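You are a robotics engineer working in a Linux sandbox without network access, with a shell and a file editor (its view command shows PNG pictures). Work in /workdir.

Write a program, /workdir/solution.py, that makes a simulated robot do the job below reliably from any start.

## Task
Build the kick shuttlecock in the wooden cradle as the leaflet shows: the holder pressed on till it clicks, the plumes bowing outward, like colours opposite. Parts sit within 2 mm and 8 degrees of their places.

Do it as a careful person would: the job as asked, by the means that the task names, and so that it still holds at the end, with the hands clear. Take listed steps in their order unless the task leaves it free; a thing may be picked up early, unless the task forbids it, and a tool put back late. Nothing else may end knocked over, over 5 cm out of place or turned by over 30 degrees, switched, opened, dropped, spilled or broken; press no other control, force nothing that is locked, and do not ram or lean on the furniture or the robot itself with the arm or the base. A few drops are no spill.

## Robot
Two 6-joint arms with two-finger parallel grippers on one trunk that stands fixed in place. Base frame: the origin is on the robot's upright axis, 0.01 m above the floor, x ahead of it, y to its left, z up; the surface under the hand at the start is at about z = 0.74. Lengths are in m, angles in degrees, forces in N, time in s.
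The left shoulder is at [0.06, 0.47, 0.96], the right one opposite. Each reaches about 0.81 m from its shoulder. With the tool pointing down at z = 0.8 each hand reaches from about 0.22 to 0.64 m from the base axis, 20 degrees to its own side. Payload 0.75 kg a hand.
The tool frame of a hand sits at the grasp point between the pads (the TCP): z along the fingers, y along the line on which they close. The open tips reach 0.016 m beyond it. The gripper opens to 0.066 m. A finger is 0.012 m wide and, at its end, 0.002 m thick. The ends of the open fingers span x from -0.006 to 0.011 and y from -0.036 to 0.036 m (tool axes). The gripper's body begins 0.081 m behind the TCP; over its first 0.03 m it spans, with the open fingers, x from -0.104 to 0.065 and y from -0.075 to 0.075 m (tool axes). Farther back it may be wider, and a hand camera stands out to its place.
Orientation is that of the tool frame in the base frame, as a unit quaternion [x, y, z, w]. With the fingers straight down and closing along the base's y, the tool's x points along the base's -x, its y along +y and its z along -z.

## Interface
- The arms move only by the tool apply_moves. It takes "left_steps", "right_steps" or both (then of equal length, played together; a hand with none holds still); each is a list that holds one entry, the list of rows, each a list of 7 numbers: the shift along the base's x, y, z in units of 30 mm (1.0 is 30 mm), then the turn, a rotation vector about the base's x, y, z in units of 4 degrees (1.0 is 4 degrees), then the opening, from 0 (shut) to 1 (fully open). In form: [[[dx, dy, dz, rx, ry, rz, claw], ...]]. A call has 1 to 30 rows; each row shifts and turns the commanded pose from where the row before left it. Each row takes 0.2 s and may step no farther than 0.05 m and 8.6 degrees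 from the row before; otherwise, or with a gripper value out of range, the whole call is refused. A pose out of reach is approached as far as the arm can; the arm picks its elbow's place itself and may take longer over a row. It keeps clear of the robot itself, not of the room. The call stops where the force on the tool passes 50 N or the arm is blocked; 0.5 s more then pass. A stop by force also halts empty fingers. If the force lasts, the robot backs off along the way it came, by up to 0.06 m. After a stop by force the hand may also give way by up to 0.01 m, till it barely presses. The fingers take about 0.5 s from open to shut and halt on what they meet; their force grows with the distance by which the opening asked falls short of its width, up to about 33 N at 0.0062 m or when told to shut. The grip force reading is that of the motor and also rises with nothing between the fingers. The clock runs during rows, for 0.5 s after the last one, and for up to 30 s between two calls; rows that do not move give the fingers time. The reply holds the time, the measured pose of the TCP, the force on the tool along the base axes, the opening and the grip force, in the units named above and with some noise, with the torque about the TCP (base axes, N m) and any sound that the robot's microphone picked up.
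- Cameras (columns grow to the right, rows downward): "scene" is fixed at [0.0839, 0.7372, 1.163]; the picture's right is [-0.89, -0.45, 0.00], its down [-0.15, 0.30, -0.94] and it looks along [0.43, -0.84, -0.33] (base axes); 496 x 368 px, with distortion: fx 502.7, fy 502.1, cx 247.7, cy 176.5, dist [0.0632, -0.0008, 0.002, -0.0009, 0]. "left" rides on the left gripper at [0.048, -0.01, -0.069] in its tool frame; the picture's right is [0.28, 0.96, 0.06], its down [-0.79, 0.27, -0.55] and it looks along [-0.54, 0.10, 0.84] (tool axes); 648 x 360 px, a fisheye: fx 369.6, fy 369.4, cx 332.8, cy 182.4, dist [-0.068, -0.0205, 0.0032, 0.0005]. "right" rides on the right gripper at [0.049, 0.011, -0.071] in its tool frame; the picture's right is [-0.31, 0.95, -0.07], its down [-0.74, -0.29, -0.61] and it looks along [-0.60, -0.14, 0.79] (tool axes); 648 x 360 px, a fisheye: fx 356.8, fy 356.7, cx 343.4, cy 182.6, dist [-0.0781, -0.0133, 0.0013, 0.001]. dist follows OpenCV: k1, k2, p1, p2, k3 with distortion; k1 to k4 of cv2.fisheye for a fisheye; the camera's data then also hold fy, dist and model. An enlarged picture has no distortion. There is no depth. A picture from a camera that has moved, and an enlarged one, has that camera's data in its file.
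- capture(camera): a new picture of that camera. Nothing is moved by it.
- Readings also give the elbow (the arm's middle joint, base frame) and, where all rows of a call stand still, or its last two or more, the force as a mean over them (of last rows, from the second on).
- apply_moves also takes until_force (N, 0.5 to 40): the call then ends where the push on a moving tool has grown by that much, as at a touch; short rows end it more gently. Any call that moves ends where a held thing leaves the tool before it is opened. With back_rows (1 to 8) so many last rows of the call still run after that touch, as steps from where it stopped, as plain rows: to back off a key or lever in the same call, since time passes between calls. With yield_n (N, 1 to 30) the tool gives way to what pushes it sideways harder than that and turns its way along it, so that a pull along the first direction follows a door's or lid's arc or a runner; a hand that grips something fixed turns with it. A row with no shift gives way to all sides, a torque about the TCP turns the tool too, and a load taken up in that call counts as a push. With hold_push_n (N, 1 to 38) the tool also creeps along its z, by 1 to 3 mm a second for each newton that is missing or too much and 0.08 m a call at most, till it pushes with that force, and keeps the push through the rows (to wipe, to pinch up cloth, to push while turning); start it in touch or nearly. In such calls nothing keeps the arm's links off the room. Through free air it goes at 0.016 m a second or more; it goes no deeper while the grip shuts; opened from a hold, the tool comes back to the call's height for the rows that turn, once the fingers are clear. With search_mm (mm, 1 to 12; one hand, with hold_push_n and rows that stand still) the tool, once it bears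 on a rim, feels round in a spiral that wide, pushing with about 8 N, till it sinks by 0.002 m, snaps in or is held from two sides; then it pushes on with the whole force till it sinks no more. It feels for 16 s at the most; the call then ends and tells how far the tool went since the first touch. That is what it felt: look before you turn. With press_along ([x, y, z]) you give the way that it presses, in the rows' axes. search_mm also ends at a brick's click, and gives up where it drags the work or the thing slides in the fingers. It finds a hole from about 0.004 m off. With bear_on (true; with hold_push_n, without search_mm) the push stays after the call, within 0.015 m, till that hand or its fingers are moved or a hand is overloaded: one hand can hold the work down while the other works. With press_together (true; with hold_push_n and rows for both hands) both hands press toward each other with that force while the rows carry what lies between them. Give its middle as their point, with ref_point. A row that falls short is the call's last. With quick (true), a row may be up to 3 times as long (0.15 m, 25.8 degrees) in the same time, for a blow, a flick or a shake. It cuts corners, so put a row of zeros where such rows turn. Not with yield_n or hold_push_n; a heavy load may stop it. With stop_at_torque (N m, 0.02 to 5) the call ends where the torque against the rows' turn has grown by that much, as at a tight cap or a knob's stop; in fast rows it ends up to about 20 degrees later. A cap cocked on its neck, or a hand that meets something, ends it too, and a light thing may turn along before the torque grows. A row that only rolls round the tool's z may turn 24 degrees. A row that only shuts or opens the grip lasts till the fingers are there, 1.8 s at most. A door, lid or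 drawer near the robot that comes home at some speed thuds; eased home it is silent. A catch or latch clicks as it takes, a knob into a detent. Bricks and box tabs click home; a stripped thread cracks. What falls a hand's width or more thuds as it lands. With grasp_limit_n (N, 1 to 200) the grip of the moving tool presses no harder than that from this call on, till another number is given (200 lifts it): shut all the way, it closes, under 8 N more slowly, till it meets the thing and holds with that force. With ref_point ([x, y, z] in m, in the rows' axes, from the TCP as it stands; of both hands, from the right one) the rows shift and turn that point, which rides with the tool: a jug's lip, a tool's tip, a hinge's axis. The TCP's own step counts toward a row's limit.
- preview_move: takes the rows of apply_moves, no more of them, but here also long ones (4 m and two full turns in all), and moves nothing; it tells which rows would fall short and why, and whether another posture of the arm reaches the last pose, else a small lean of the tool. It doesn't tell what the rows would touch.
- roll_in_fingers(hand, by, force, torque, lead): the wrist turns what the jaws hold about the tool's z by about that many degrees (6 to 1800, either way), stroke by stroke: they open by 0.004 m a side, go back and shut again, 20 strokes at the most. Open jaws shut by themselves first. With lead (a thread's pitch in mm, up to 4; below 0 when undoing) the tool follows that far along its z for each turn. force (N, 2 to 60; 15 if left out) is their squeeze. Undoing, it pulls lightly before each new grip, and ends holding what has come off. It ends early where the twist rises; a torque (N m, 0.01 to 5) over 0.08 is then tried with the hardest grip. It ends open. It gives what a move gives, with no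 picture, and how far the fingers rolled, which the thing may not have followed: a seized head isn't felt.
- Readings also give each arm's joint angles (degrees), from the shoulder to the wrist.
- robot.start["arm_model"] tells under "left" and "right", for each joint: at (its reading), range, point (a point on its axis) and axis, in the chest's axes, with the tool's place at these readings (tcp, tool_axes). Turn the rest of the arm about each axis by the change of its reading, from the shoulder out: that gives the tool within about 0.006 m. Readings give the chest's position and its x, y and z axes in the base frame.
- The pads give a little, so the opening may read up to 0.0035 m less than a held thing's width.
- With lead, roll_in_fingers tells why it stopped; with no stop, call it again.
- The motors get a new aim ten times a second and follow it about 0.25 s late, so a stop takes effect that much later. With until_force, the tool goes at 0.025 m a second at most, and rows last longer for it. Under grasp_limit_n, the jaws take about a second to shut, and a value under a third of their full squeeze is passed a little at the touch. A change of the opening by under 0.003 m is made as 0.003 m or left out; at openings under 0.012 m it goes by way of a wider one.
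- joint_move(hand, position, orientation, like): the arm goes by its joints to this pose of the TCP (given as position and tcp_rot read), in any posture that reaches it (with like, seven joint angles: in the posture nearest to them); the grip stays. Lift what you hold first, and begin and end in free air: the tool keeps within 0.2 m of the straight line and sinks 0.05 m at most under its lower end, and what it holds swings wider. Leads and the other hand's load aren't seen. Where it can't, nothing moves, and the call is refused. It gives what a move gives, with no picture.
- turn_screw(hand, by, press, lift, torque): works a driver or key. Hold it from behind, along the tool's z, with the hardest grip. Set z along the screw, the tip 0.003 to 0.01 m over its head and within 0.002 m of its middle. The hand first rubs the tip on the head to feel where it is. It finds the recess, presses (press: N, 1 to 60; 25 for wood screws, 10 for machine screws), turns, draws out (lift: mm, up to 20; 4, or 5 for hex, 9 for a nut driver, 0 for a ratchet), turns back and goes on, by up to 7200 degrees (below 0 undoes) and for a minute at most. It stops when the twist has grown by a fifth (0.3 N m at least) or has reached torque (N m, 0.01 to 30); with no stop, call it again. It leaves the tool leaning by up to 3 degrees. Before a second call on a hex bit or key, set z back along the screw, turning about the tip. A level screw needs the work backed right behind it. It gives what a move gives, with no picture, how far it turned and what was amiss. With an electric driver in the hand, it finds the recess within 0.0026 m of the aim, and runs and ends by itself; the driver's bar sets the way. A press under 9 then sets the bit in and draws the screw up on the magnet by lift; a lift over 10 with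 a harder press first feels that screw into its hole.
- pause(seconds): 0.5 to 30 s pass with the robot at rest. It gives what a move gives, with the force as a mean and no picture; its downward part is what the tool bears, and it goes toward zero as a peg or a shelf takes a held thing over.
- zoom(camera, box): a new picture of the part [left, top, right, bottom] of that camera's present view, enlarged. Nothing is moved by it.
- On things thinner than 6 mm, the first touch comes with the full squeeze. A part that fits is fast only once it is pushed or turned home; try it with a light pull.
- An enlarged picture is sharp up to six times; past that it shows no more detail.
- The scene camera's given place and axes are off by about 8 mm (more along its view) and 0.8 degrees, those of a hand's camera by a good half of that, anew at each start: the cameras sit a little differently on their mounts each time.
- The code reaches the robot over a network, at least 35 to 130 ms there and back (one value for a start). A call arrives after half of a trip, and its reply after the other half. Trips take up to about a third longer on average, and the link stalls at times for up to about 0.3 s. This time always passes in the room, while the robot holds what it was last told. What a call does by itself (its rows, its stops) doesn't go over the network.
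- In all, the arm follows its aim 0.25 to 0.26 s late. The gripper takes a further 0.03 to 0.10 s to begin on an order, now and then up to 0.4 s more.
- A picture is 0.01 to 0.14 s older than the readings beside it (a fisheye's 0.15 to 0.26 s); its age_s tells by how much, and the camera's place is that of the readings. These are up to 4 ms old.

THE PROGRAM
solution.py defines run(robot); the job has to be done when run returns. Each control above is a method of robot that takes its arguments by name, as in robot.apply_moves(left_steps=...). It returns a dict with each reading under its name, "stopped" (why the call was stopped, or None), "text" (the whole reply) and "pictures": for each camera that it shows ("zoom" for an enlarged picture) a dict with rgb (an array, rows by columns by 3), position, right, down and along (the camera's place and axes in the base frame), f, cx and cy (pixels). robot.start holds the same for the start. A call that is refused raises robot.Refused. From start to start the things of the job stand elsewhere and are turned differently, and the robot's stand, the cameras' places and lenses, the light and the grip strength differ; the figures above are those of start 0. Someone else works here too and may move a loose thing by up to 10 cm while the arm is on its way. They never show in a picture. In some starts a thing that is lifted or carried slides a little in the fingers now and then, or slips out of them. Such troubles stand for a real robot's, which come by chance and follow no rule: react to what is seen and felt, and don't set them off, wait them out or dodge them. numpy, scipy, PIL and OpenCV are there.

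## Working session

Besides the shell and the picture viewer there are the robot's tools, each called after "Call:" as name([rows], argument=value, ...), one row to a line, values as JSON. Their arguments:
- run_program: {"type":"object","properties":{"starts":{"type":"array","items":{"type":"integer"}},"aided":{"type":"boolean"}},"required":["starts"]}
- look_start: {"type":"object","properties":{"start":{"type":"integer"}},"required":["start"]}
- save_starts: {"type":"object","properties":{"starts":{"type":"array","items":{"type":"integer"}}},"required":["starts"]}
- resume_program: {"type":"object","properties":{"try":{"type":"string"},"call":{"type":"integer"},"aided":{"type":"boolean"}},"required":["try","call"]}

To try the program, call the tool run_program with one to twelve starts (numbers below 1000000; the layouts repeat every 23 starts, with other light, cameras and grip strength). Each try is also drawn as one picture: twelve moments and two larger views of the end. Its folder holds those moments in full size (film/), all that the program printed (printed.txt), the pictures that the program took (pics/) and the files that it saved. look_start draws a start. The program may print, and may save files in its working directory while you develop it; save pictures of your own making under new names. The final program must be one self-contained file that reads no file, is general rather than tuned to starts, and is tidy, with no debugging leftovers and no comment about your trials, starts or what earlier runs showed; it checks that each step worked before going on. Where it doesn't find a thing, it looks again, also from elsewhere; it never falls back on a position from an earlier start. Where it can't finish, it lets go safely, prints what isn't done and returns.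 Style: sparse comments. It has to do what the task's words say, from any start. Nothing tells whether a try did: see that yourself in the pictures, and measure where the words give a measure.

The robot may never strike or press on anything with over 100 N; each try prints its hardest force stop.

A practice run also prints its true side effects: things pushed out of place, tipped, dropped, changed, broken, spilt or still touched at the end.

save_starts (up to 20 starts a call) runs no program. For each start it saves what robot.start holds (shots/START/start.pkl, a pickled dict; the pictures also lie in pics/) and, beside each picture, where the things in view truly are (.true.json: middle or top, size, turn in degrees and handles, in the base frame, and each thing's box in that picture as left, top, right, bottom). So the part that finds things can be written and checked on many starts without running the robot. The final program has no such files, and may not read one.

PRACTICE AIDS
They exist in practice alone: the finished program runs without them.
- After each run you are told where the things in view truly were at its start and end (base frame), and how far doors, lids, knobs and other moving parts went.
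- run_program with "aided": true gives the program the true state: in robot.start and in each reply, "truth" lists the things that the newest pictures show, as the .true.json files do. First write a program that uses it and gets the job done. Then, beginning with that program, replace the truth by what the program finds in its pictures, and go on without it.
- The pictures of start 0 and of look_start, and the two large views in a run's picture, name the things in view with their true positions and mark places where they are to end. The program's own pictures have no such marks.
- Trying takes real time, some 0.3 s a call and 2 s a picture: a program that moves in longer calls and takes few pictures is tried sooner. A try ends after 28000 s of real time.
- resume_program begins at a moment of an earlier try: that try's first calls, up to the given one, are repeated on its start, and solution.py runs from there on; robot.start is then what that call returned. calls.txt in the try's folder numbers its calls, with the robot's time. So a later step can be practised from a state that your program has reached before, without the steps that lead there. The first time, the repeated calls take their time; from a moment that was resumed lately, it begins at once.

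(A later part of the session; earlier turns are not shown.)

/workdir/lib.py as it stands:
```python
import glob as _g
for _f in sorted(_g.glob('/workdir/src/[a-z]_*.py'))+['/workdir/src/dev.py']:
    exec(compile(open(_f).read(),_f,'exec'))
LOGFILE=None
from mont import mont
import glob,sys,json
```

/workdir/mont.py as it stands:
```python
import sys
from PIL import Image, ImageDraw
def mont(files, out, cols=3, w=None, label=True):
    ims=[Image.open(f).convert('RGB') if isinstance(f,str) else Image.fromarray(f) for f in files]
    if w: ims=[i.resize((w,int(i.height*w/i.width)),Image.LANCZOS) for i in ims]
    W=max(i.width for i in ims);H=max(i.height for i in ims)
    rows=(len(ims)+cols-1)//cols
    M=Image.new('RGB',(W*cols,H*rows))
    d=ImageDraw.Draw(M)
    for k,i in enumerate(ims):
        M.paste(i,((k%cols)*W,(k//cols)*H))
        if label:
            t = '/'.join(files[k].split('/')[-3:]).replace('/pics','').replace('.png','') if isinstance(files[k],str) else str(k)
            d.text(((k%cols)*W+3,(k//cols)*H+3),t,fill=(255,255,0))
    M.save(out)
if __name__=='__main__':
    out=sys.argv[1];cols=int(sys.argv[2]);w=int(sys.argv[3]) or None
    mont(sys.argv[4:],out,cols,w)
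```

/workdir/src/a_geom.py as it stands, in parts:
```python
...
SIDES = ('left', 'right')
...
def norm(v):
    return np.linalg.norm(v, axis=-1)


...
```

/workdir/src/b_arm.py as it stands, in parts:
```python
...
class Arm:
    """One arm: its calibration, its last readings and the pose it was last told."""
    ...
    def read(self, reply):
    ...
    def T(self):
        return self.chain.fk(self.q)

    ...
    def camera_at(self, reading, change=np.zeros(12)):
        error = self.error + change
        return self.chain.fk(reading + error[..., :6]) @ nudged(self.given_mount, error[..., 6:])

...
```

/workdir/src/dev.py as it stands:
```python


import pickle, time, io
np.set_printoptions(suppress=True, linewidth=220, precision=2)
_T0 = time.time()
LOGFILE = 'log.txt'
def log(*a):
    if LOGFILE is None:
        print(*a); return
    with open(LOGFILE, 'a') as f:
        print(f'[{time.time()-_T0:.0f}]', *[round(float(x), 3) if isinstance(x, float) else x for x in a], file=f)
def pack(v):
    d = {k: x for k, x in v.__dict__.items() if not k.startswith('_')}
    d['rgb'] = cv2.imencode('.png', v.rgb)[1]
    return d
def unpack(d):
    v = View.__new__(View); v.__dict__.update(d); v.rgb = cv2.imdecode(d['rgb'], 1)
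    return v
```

Call:
run_program(starts=[15,16,17,18,19], aided=true)

```text
start 15: the program ran to its end; ended at 87 s after 50 calls; force stops 0; side effects: none; picture: runs/015_start15/film.png
truly, at the start (base frame, m): rubber foot middle [0.322, -0.198, 0.764], turned 1.0 degrees; steel washer middle [0.483, -0.12, 0.771], turned 88.0 degrees; red disc middle [0.557, -0.106, 0.771], turned 92.0 degrees; yellow disc middle [0.408, -0.135, 0.771], turned -94.0 degrees; pink plume middle [0.39, 0.005, 0.755], turned 94.0 degrees; green plume middle [0.312, -0.33, 0.755], turned -49.0 degrees; pink plume middle [0.588, -0.199, 0.755], turned -140.0 degrees; green plume middle [0.589, -0.407, 0.755], turned -101.0 degrees; feather holder middle [0.532, -0.052, 0.764], turned -162.0 degrees; tension disc middle [0.554, 0.034, 0.771], turned 70.0 degrees; tension disc middle [0.576, 0.095, 0.771], turned 70.0 degrees; peg board middle [0.489, -0.119, 0.763], turned -79.0 degrees; feather block middle [0.492, -0.312, 0.762], turned -78.0 degrees; tension buffer middle [0.621, 0.009, 0.765], turned 70.0 degrees; brass pillar middle [0.644, 0.071, 0.773], turned 70.0 degrees; parts board middle [0.637, 0.038, 0.763], turned -110.0 degrees
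truly, at the end (base frame, m): rubber foot middle [0.322, -0.198, 0.764], turned 1.0 degrees; steel washer middle [0.483, -0.12, 0.771], turned 88.0 degrees; red disc middle [0.557, -0.106, 0.771], turned 92.0 degrees; yellow disc middle [0.408, -0.135, 0.771], turned -94.0 degrees; pink plume middle [0.39, 0.005, 0.755], turned 94.0 degrees; green plume middle [0.312, -0.33, 0.755], turned -49.0 degrees; pink plume middle [0.588, -0.199, 0.755], turned -140.0 degrees; green plume middle [0.589, -0.407, 0.755], turned -101.0 degrees; feather holder middle [0.532, -0.052, 0.764], turned -162.0 degrees; tension disc middle [0.554, 0.034, 0.771], turned 70.0 degrees; tension disc middle [0.576, 0.095, 0.771], turned 70.0 degrees; peg board middle [0.489, -0.119, 0.763], turned -79.0 degrees; tension buffer middle [0.621, 0.009, 0.765], turned 70.0 degrees; brass pillar middle [0.644, 0.071, 0.773], turned 70.0 degrees; parts board middle [0.637, 0.038, 0.763], turned -110.0 degrees; feather block middle [0.492, -0.312, 0.762], turned -78.0 degrees

start 16: the program ran to its end; ended at 83 s after 50 calls; force stops 0; side effects: none; picture: runs/015_start16/film.png
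truly, at the start (base frame, m): rubber foot middle [0.443, -0.315, 0.769], turned -172.0 degrees; steel washer middle [0.481, 0.028, 0.775], turned -85.0 degrees; red disc middle [0.551, 0.01, 0.775], turned 96.0 degrees; yellow disc middle [0.411, 0.045, 0.775], turned 72.0 degrees; pink plume middle [0.28, -0.23, 0.76], turned 14.0 degrees; green plume middle [0.63, -0.278, 0.76], turned -73.0 degrees; pink plume middle [0.552, -0.128, 0.76], turned 158.0 degrees; green plume middle [0.415, -0.104, 0.76], turned -57.0 degrees; feather holder middle [0.305, -0.039, 0.769], turned 40.0 degrees; peg board middle [0.487, 0.026, 0.768], turned -104.0 degrees; feather block middle [0.474, -0.248, 0.767], turned -94.0 degrees; tension disc middle [0.594, 0.105, 0.774], turned 69.0 degrees; tension disc middle [0.616, 0.16, 0.774], turned 69.0 degrees; folded red t-shirt middle [0.5, -0.546, 0.787], turned -98.0 degrees; tension buffer middle [0.655, 0.081, 0.77], turned 69.0 degrees; folded red t-shirt middle [0.504, -0.543, 0.766], turned -101.0 degrees
truly, at the end (base frame, m): rubber foot middle [0.443, -0.315, 0.769], turned -172.0 degrees; steel washer middle [0.481, 0.028, 0.775], turned -85.0 degrees; red disc middle [0.551, 0.01, 0.775], turned 96.0 degrees; yellow disc middle [0.411, 0.045, 0.775], turned 72.0 degrees; pink plume middle [0.28, -0.23, 0.76], turned 14.0 degrees; green plume middle [0.63, -0.278, 0.76], turned -73.0 degrees; pink plume middle [0.552, -0.128, 0.76], turned 158.0 degrees; green plume middle [0.415, -0.104, 0.76], turned -57.0 degrees; feather holder middle [0.305, -0.039, 0.769], turned 40.0 degrees; peg board middle [0.487, 0.026, 0.768], turned -104.0 degrees; folded red t-shirt middle [0.5, -0.546, 0.787], turned -98.0 degrees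; tension disc middle [0.594, 0.105, 0.774], turned 69.0 degrees; folded red t-shirt middle [0.504, -0.543, 0.766], turned -101.0 degrees; tension disc middle [0.616, 0.16, 0.774], turned 69.0 degrees; tension buffer middle [0.655, 0.081, 0.77], turned 69.0 degrees; feather block middle [0.474, -0.248, 0.767], turned -94.0 degrees

start 17: the program ran to its end; ended at 85 s after 50 calls; force stops 0; side effects: none; picture: runs/015_start17/film.png
truly, at the start (base frame, m): rubber foot middle [0.47, 0.096, 0.773], turned -154.0 degrees; steel washer middle [0.445, -0.044, 0.779], turned 97.0 degrees; red disc middle [0.519, -0.051, 0.78], turned 79.0 degrees; yellow disc middle [0.371, -0.037, 0.78], turned 98.0 degrees; pink plume middle [0.344, -0.238, 0.77], turned 27.0 degrees; green plume middle [0.61, -0.098, 0.763], turned 166.0 degrees; pink plume middle [0.435, -0.165, 0.766], turned 13.0 degrees; green plume middle [0.632, -0.288, 0.765], turned 158.0 degrees; feather holder middle [0.417, -0.098, 0.773], turned 35.0 degrees; feather block middle [0.434, -0.278, 0.771], turned -90.0 degrees; peg board middle [0.452, -0.044, 0.772], turned -95.0 degrees; tension disc middle [0.562, 0.055, 0.779], turned 71.0 degrees; tension disc middle [0.582, 0.112, 0.779], turned 71.0 degrees; tension buffer middle [0.624, 0.034, 0.773], turned 71.0 degrees; brass pillar middle [0.644, 0.09, 0.783], turned 71.0 degrees; parts board middle [0.639, 0.06, 0.772], turned -109.0 degrees
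truly, at the end (base frame, m): rubber foot middle [0.47, 0.096, 0.773], turned -154.0 degrees; steel washer middle [0.445, -0.044, 0.779], turned 97.0 degrees; red disc middle [0.519, -0.051, 0.78], turned 79.0 degrees; yellow disc middle [0.371, -0.037, 0.78], turned 98.0 degrees; pink plume middle [0.344, -0.238, 0.77], turned 27.0 degrees; green plume middle [0.61, -0.098, 0.763], turned 166.0 degrees; pink plume middle [0.435, -0.165, 0.766], turned 13.0 degrees; green plume middle [0.632, -0.288, 0.765], turned 158.0 degrees; feather holder middle [0.417, -0.098, 0.773], turned 35.0 degrees; peg board middle [0.452, -0.044, 0.772], turned -95.0 degrees; tension disc middle [0.562, 0.055, 0.779], turned 71.0 degrees; tension disc middle [0.582, 0.112, 0.779], turned 71.0 degrees; folded red t-shirt middle [0.515, -0.564, 0.791], turned -100.0 degrees; folded red t-shirt middle [0.518, -0.561, 0.77], turned -103.0 degrees; tension buffer middle [0.624, 0.034, 0.773], turned 71.0 degrees; brass pillar middle [0.644, 0.09, 0.783], turned 71.0 degrees

start 18: the program ran to its end; ended at 84 s after 50 calls; force stops 0; side effects: none; picture: runs/015_start18/film.png
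truly, at the start (base frame, m): rubber foot middle [0.35, 0.349, 0.755], turned -147.0 degrees; steel washer middle [0.43, 0.289, 0.76], turned 102.0 degrees; red disc middle [0.365, 0.282, 0.76], turned -61.0 degrees; yellow disc middle [0.497, 0.297, 0.76], turned 87.0 degrees; pink plume middle [0.511, 0.162, 0.745], turned 157.0 degrees; green plume middle [0.639, 0.126, 0.745], turned 137.0 degrees; pink plume middle [0.381, -0.042, 0.745], turned 71.0 degrees; green plume middle [0.393, 0.085, 0.745], turned 71.0 degrees; feather holder middle [0.259, 0.066, 0.754], turned 86.0 degrees; tension disc middle [0.472, 0.398, 0.764], turned 96.0 degrees; feather block middle [0.47, 0.03, 0.753], turned -83.0 degrees; tension disc middle [0.466, 0.466, 0.764], turned 96.0 degrees; peg board middle [0.436, 0.29, 0.754], turned -84.0 degrees; tension buffer middle [0.547, 0.405, 0.757], turned 96.0 degrees; brass pillar middle [0.54, 0.474, 0.766], turned 96.0 degrees; parts board middle [0.549, 0.44, 0.756], turned -84.0 degrees
truly, at the end (base frame, m): rubber foot middle [0.35, 0.349, 0.755], turned -147.0 degrees; steel washer middle [0.43, 0.289, 0.76], turned 102.0 degrees; red disc middle [0.365, 0.282, 0.76], turned -61.0 degrees; yellow disc middle [0.497, 0.297, 0.76], turned 87.0 degrees; pink plume middle [0.511, 0.162, 0.745], turned 157.0 degrees; green plume middle [0.639, 0.126, 0.745], turned 137.0 degrees; pink plume middle [0.381, -0.042, 0.745], turned 71.0 degrees; green plume middle [0.393, 0.085, 0.745], turned 71.0 degrees; feather holder middle [0.259, 0.066, 0.754], turned 86.0 degrees; feather block middle [0.47, 0.03, 0.753], turned -83.0 degrees; peg board middle [0.436, 0.29, 0.754], turned -84.0 degrees

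start 19: the program ran to its end; ended at 85 s after 50 calls; force stops 0; side effects: none; picture: runs/015_start19/film.png
truly, at the start (base frame, m): rubber foot middle [0.547, -0.073, 0.769], turned -28.0 degrees; steel washer middle [0.464, 0.004, 0.775], turned 86.0 degrees; red disc middle [0.535, -0.001, 0.776], turned -108.0 degrees; yellow disc middle [0.395, 0.007, 0.776], turned -101.0 degrees; pink plume middle [0.301, -0.028, 0.76], turned -16.0 degrees; green plume middle [0.414, -0.179, 0.761], turned 71.0 degrees; pink plume middle [0.637, -0.151, 0.76], turned -81.0 degrees; green plume middle [0.449, -0.053, 0.77], turned -139.0 degrees; feather holder middle [0.395, -0.059, 0.769], turned -167.0 degrees; tension disc middle [0.521, 0.145, 0.775], turned 98.0 degrees; tension disc middle [0.529, 0.086, 0.775], turned 98.0 degrees; peg board middle [0.471, 0.003, 0.768], turned -93.0 degrees; brass pillar middle [0.586, 0.155, 0.78], turned 98.0 degrees; tension buffer middle [0.594, 0.095, 0.77], turned 98.0 degrees; parts board middle [0.594, 0.126, 0.768], turned -82.0 degrees; thread guide middle [0.664, 0.105, 0.792], turned 98.0 degrees
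truly, at the end (base frame, m): rubber foot middle [0.547, -0.073, 0.769], turned -28.0 degrees; steel washer middle [0.464, 0.004, 0.775], turned 86.0 degrees; red disc middle [0.535, -0.001, 0.776], turned -108.0 degrees; yellow disc middle [0.395, 0.007, 0.776], turned -101.0 degrees; pink plume middle [0.301, -0.028, 0.76], turned -16.0 degrees; green plume middle [0.414, -0.179, 0.761], turned 71.0 degrees; pink plume middle [0.637, -0.151, 0.76], turned -81.0 degrees; green plume middle [0.449, -0.053, 0.77], turned -139.0 degrees; feather holder middle [0.395, -0.059, 0.769], turned -167.0 degrees; peg board middle [0.471, 0.003, 0.768], turned -93.0 degrees; tension disc middle [0.529, 0.086, 0.775], turned 98.0 degrees; tension disc middle [0.521, 0.145, 0.775], turned 98.0 degrees; brass pillar middle [0.586, 0.155, 0.78], turned 98.0 degrees; tension buffer middle [0.594, 0.095, 0.77], turned 98.0 degrees; folded red t-shirt middle [0.535, -0.528, 0.787], turned -92.0 degrees; parts board middle [0.594, 0.126, 0.768], turned -82.0 degrees
```

```bash
cd /workdir; for d in runs/01[345]_start*; do echo $d $(stat -c %y $d/log.pkl | cut -c12-19) $(head -1 $d/log.txt | sed 's/\[ *[0-9]* \+[0-9 ]*\]//'); done; mkdir -p sv; for d in runs/01[345]_start*; do n=${d##*start}; ln -sf ../$d/log.pkl sv/$n.pkl; done; ls sv
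```

```text
runs/013_start0 11:36:02 [63] calib 488 0.676 [0.54 0.59 0.61 1.26 1.1 0.94]
runs/013_start2 11:36:04 [63] calib 406 0.713 [0.71 0.69 0.64 0.89 1.4 0.72]
runs/014_start1 11:40:17 [96] calib 510 0.677 [0.41 0.54 0.54 0.67 0.5 0.74]
runs/014_start10 11:40:50 [105] calib 320 0.706 [0.72 0.64 0.66 1.05 1.03 0.87]
runs/014_start12 11:41:10 [87] calib 472 0.648 [0.59 0.69 0.72 1.34 1.09 1.4 ]
runs/014_start13 11:40:38 [94] calib 429 0.649 [0.32 0.32 0.32 0.51 0.36 0.48]
runs/014_start14 11:40:47 [102] calib 419 0.707 [0.71 0.58 0.51 1.85 1.34 0.82]
runs/014_start3 11:40:14 [94] calib 344 0.715 [0.52 0.56 0.66 1.16 0.97 0.67]
runs/014_start4 11:41:16 [91] calib 600 0.636 [0.65 0.62 0.56 1.61 1.2 0.84]
runs/014_start5 11:41:15 [90] calib 542 0.743 [0.43 0.56 0.54 1.42 0.71 0.93]
runs/014_start6 11:40:19 [99] calib 506 0.672 [0.84 0.96 0.84 1.52 1.34 1.15]
runs/014_start7 11:41:07 [88] calib 561 0.665 [0.54 0.39 0.39 1.04 0.68 0.46]
runs/014_start8 11:40:11 [90] calib 430 0.666 [1.04 1.16 0.81 1.25 1.34 1.06]
runs/014_start9 11:40:43 [99] calib 358 0.803 [0.52 0.69 0.62 1.19 0.89 1.57]
runs/015_start15 11:43:30 [89] calib 586 0.62 [0.66 0.54 0.46 0.7 0.9 0.72]
runs/015_start16 11:43:28 [86] calib 502 0.669 [0.43 0.46 0.62 1.16 1.13 0.8 ]
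runs/015_start17 11:43:28 [87] calib 529 0.622 [0.94 0.93 0.82 1.39 1.55 1.16]
runs/015_start18 11:43:41 [75] calib 381 0.673 [0.5 0.52 0.59 0.92 0.73 0.81]
runs/015_start19 11:43:33 [90] calib 531 0.687 [0.48 0.49 0.41 0.83 0.62 0.73]
0.pkl
1.pkl
10.pkl
12.pkl
13.pkl
14.pkl
15.pkl
16.pkl
17.pkl
18.pkl
19.pkl
2.pkl
3.pkl
4.pkl
5.pkl
6.pkl
7.pkl
8.pkl
9.pkl
```

```bash
cd /workdir
cat > t6.py <<'E'
exec(open('lib.py').read())
CELL=0.0015
def load(n):
    L=pickle.load(open(f'sv/{n}.pkl','rb'))
    V=[unpack(d) for d in L['views']]
    for s in SIDES:
        own=[v for v in V if v.side==s]
        b=np.percentile([cv2.cvtColor(v.rgb,cv2.COLOR_RGB2GRAY) for v in own],80,axis=0)
        m=cv2.erode(np.uint8(b>0.55*np.median(b)),np.ones((9,9))).astype(np.float32)
        px=np.concatenate([cv2.resize(v.rgb,None,fx=.25,fy=.25,interpolation=cv2.INTER_AREA).reshape(-1,3) for v in own]).astype(float)
        k=px[:,:2].sum(1)*.5+px.min(1)
        w=np.median(px[k>np.percentile(k,96)],0)
        for v in own: v.mask=m;v.white=w
    return L,V
def sweep(V,zs,lo=(.2,-.5),hi=(.76,.5),cell=CELL):
    size=(int((hi[1]-lo[1])/cell),int((hi[0]-lo[0])/cell))
    feats=[np.dstack([np.log(cv2.GaussianBlur(np.float32(v.rgb/v.white),(0,0),0.7)+.05),v.mask]) for v in V]
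    S=[];C=[];N=[]
    jj,ii=np.meshgrid(np.arange(size[0]),np.arange(size[1]));P=np.dstack([jj,ii,np.ones_like(ii)])
    for z in zs:
        s1=np.zeros(size[::-1]+(6,),np.float32);s2=np.zeros(size[::-1],np.float32);n=s2.copy();c=np.zeros(size[::-1]+(3,),np.float32);c2=s2.copy()
        for v,F in zip(V,feats):
            K=np.array([[v.f,0,v.centre[0]],[0,v.f,v.centre[1]],[0,0,1]])
            A=np.array([[0,-cell,hi[0]],[-cell,0,hi[1]],[0,0,z]])-np.outer(v.T[:3,3],[0,0,1])
            H=K@v.T[:3,:3].T@A
            if not hasattr(v,'_w'):
                v._w=np.float32((P@H[2]>0)&(norm(P@A.T)<0.55))
            W=cv2.warpPerspective(F,H,size,flags=cv2.INTER_LINEAR|cv2.WARP_INVERSE_MAP)
            m=cv2.erode(np.float32(W[...,3]>.99)*v._w,np.ones((3,3)))
            x,y,w,h=cv2.boundingRect(np.uint8(m))
            if w<3 or h<3: continue
            box=np.s_[y:y+h,x:x+w];m=m[box];W=np.ascontiguousarray(W[box][...,:3])
            g=np.dstack([cv2.Sobel(W,-1,1,0),cv2.Sobel(W,-1,0,1)])/8
            e=np.einsum('ijk,ijk->ij',g,g);k=m/np.sqrt(e+0.012**2)
            s1[box]+=g*k[...,None];s2[box]+=e*k*k;n[box]+=m;c[box]+=W*m[...,None]
        ag=(np.einsum('ijk,ijk->ij',s1,s1)-s2)/np.maximum(n*(n-1),6);en=s2/np.maximum(n,3)
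        S.append(cv2.GaussianBlur(ag-0.4*en,(0,0),1));C.append(c/np.maximum(n,1)[...,None]);N.append(n)
    return np.array(S),np.array(C),np.array(N)
def sgm(cost,p1,p2):
    total=np.zeros_like(cost)
    for axis in (1,2):
        for d in (1,-1):
            c=np.moveaxis(cost,axis,0)[::d];t=np.moveaxis(total,axis,0)[::d];run=np.zeros_like(c[0])
            for i in range(len(c)):
                run=run-run.min(0)
                run=c[i]+np.minimum(np.minimum(run,p2),ndimage.minimum_filter1d(run,3,axis=0)+p1)
                t[i]+=run
    return total
if __name__=='__main__':
  for n in sys.argv[1:]:
    L,V=load(n)
    zs=np.arange(.726,.84,.002)
    t=time.time();S,C,N=sweep(V,zs);t1=time.time()-t
    k=sgm(-S,.25,1.2).argmin(0)
    k0=np.bincount(k.ravel()).argmax()
    print(n,round(t1),V[0].white,V[-1].white,zs[k0])
    col=(np.exp(np.take_along_axis(C,k[None,...,None],0)[0])-.05)*200
    h=cv2.applyColorMap(np.uint8(np.clip((k-k0+4)*255/36,0,255)),cv2.COLORMAP_TURBO)[...,::-1]
    cv2.imwrite(f'v/o{n}.png',np.uint8(col.clip(0,255))[...,::-1]);cv2.imwrite(f'v/h{n}.png',h[...,::-1])
E
export OMP_NUM_THREADS=1; (python t6.py 0 1 2 3 4 5 6 7 8 9 > v/l1 &  python t6.py 10 12 13 14 15 16 17 18 19 > v/l2; wait); cat v/l1 v/l2; python mont.py v/a.png 3 0 v/o{1,3,4,5,6,7,8,9,10,12,13,14}.png; python mont.py v/b.png 3 0 v/o{15,16,17,18,19}.png v/h{1,3,4,8,9,13,17}.png
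```

```text
0 12 [185. 178. 174.] [197. 172. 159.] 0.742
1 11 [205. 197. 184.] [206. 208. 201.] 0.75
2 11 [203. 212. 189.] [219. 224. 198.] 0.748
3 11 [178. 193. 178.] [174. 177. 160.] 0.758
4 11 [170. 189. 175.] [181. 193. 170.] 0.754
5 11 [238. 253. 254.] [232. 249. 247.] 0.746
6 10 [221. 195. 185.] [241. 222. 227.] 0.738
7 11 [202. 206. 199.] [186. 189. 176.] 0.744
8 10 [212. 209. 216.] [227. 218. 218.] 0.742
9 8 [187. 188. 155.] [188. 200. 172.] 0.756
10 11 [212. 197. 182.] [207. 185. 171.] 0.756
12 11 [199. 194. 202.] [192. 191. 198.] 0.754
13 11 [220. 195. 189.] [254. 227. 209.] 0.75
14 11 [212. 223. 212.] [238. 239. 221.] 0.758
15 11 [204. 189. 181.] [208. 191. 180.] 0.752
16 10 [238. 220. 197.] [213. 202. 184.] 0.758
17 10 [227. 232. 234.] [219. 225. 231.] 0.76
18 11 [212. 187. 180.] [224. 204. 204.] 0.742
19 11 [223. 208. 204.] [227. 224. 234.] 0.758
```

View /workdir/v/a.png

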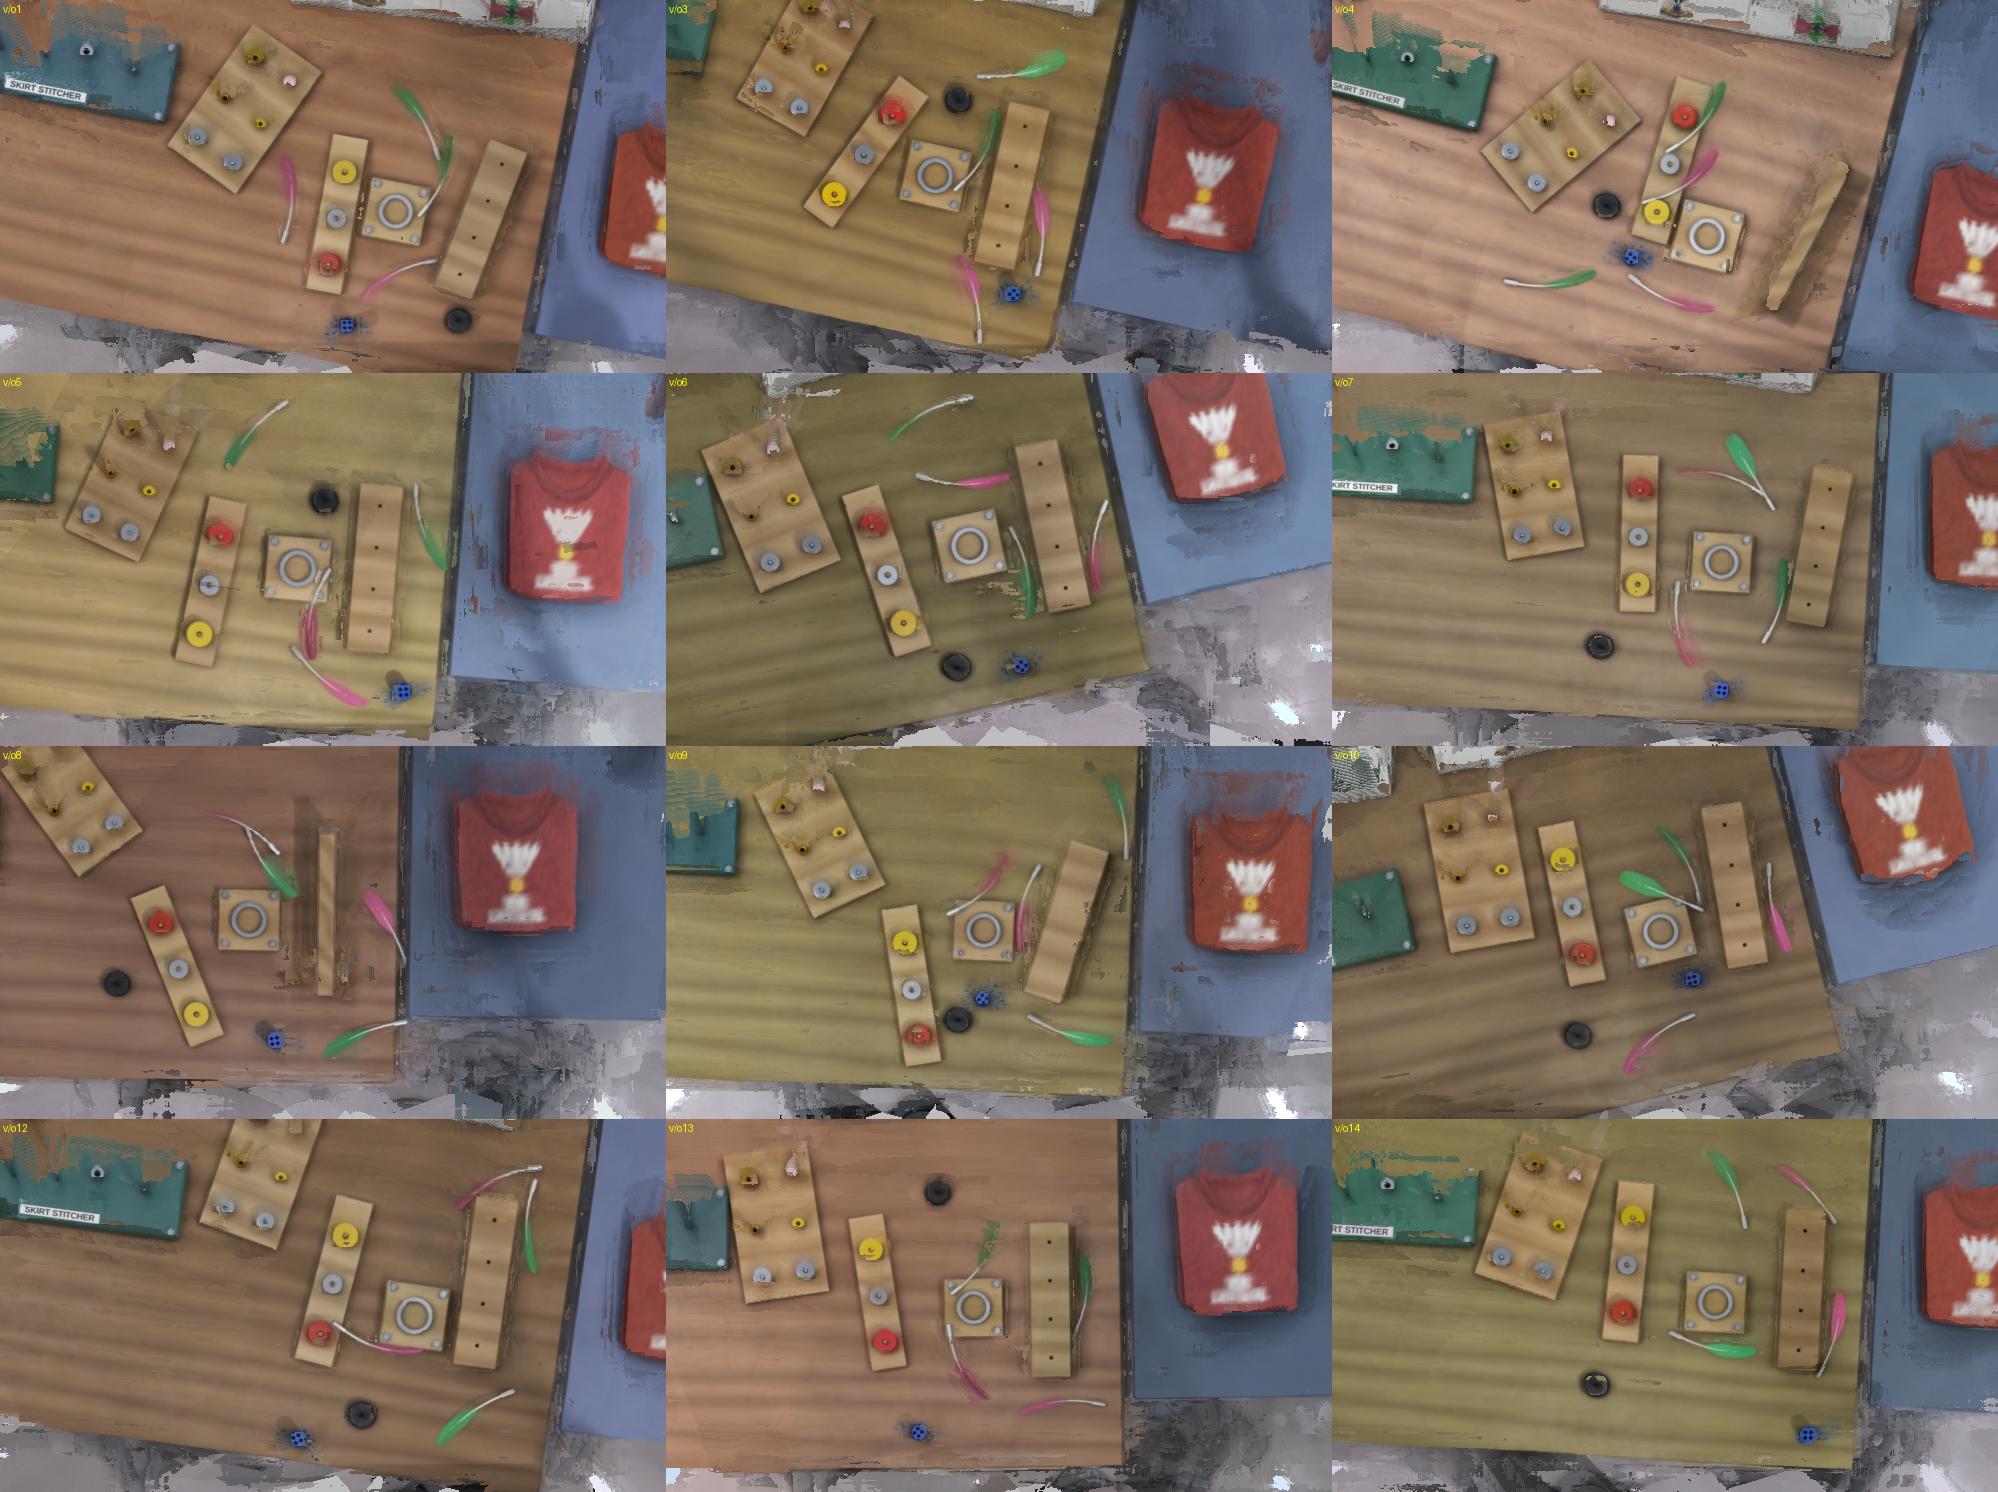

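View /workdir/v/b.png

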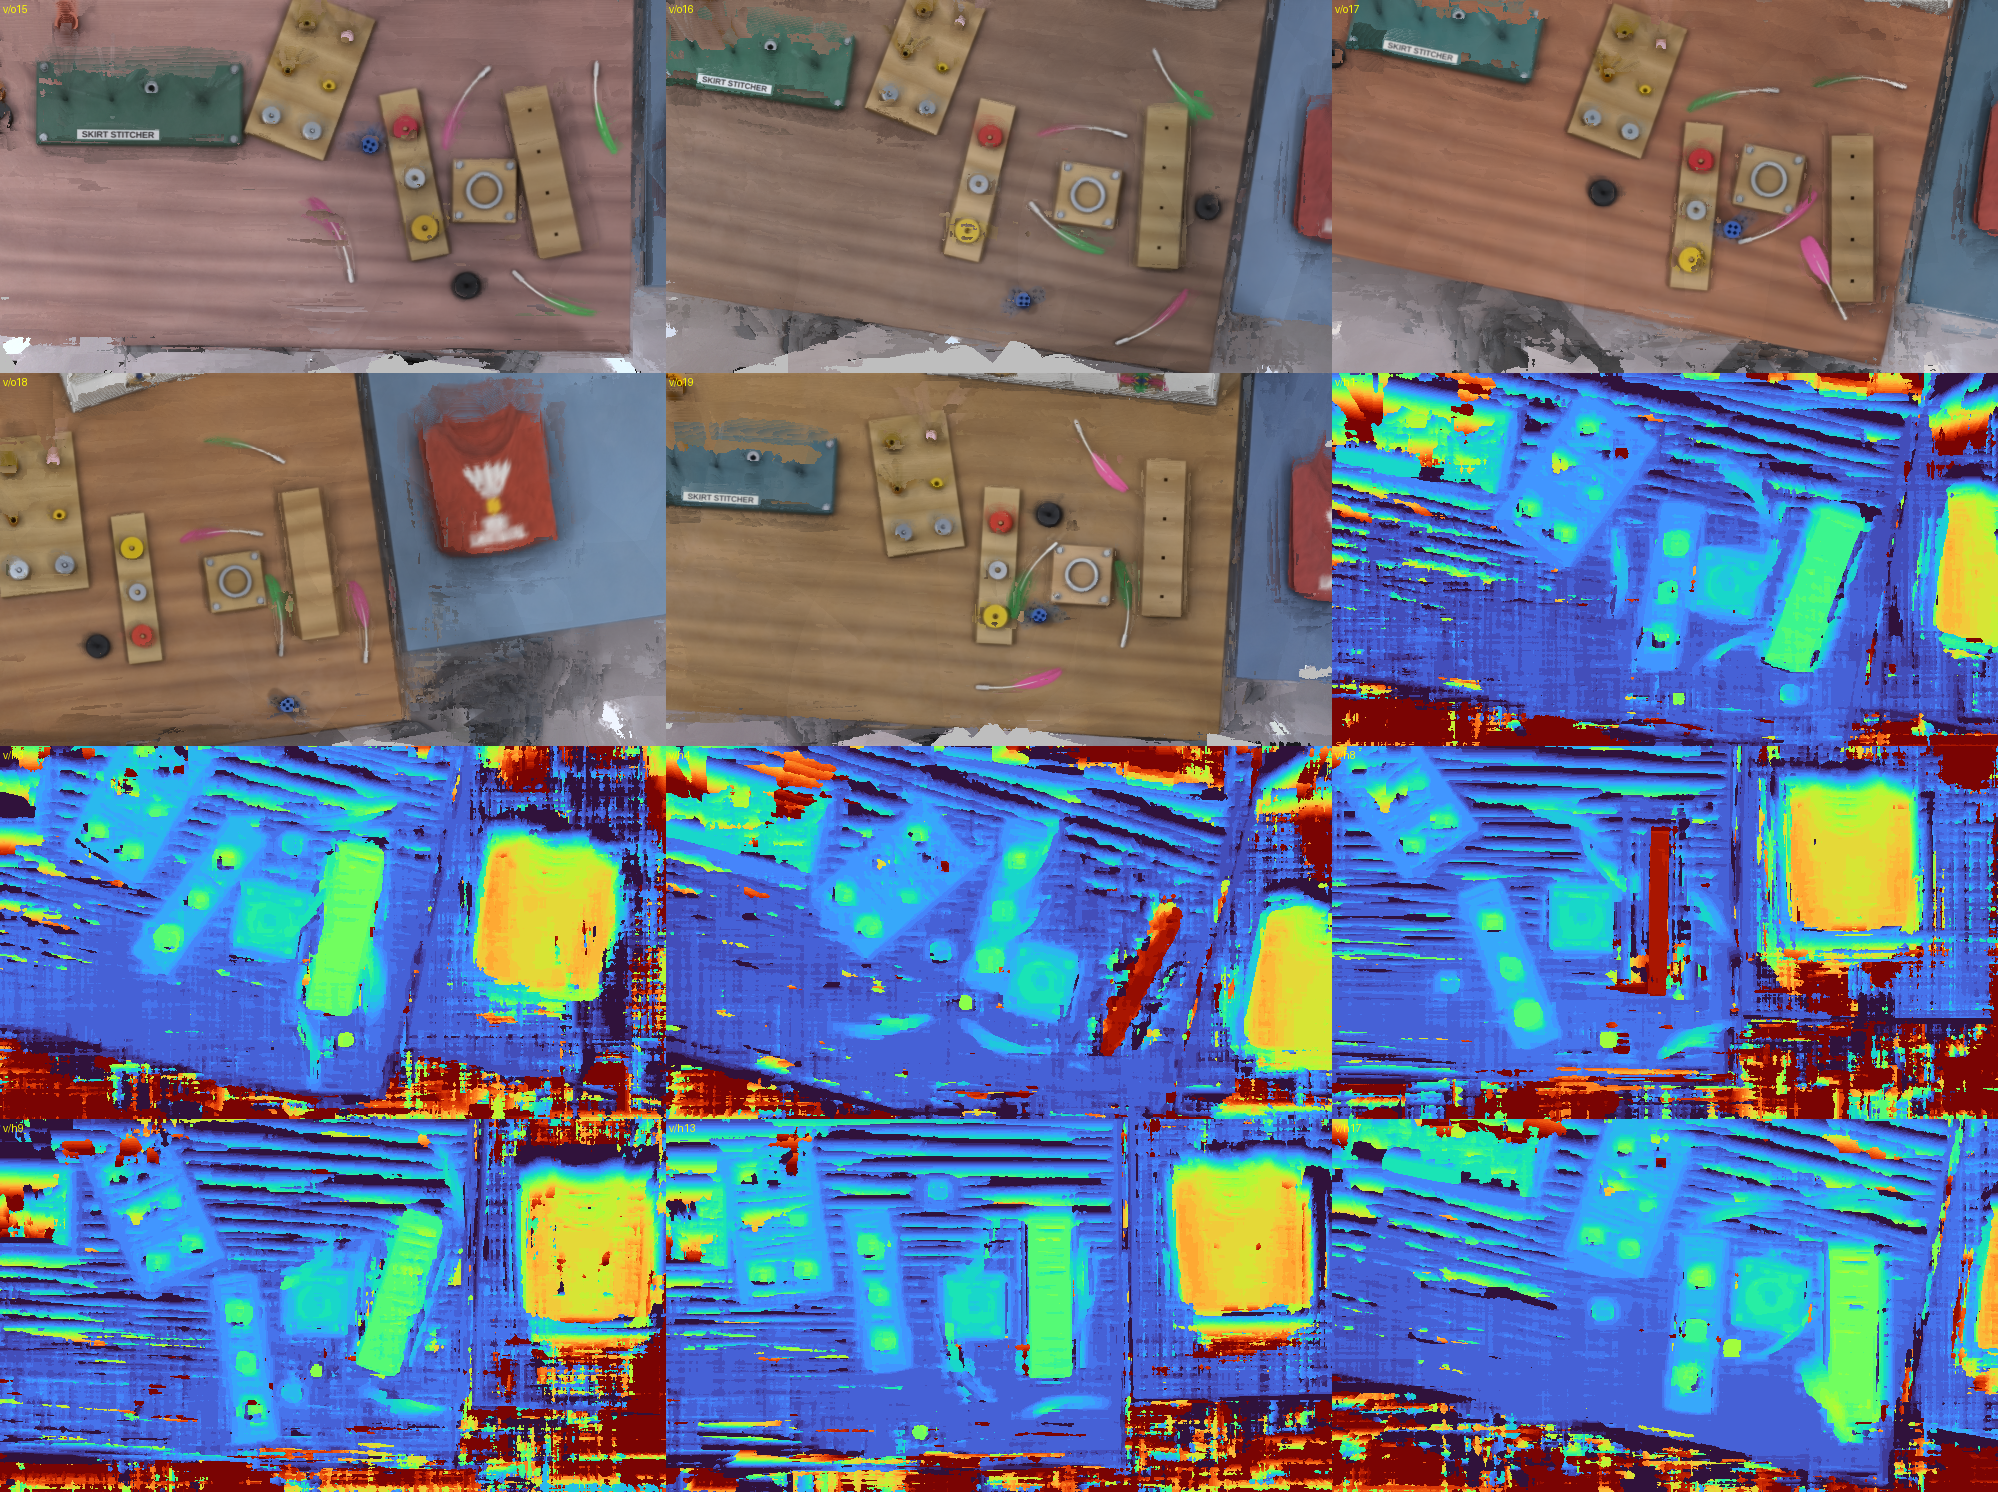

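```bash
cd /workdir && cat > cu.py <<'E'
exec(open('lib.py').read())
class R: pass
def close0():
    S=pickle.load(open('sv/0.pkl','rb'));r=R();r.start=S['start']
    arms={s:Arm(r,s) for s in SIDES}
    for s in SIDES: arms[s].error=S['err'][s]
    L=pickle.load(open('runs/012_start0/log.pkl','rb'))
    C=[unpack(d) for d in L['close']]
    for v in C:
        v.T=arms[v.side].camera_at(v.reading);v.white=np.array({'right':[185.,178,174],'left':[197.,172,159]}[v.side])
    return arms,C,S
E
cat > t7.py <<'E'
exec(open('cu.py').read())
arms,C,S=close0()
print([t for t in (S['start']['truth']) if 'plume' in t['name']][1])
mont([C[i].rgb for i in range(1,7)],'v/a.png',3)
E
python t7.py
```

```text
{'name': 'green plume', 'centre': [0.415, 0.192, 0.743], 'size': [0.045, 0.024, 0.121], 'yaw': 28.0, 'tilt': 76, 'foot_top_z': [0.704, 0.782]}
```

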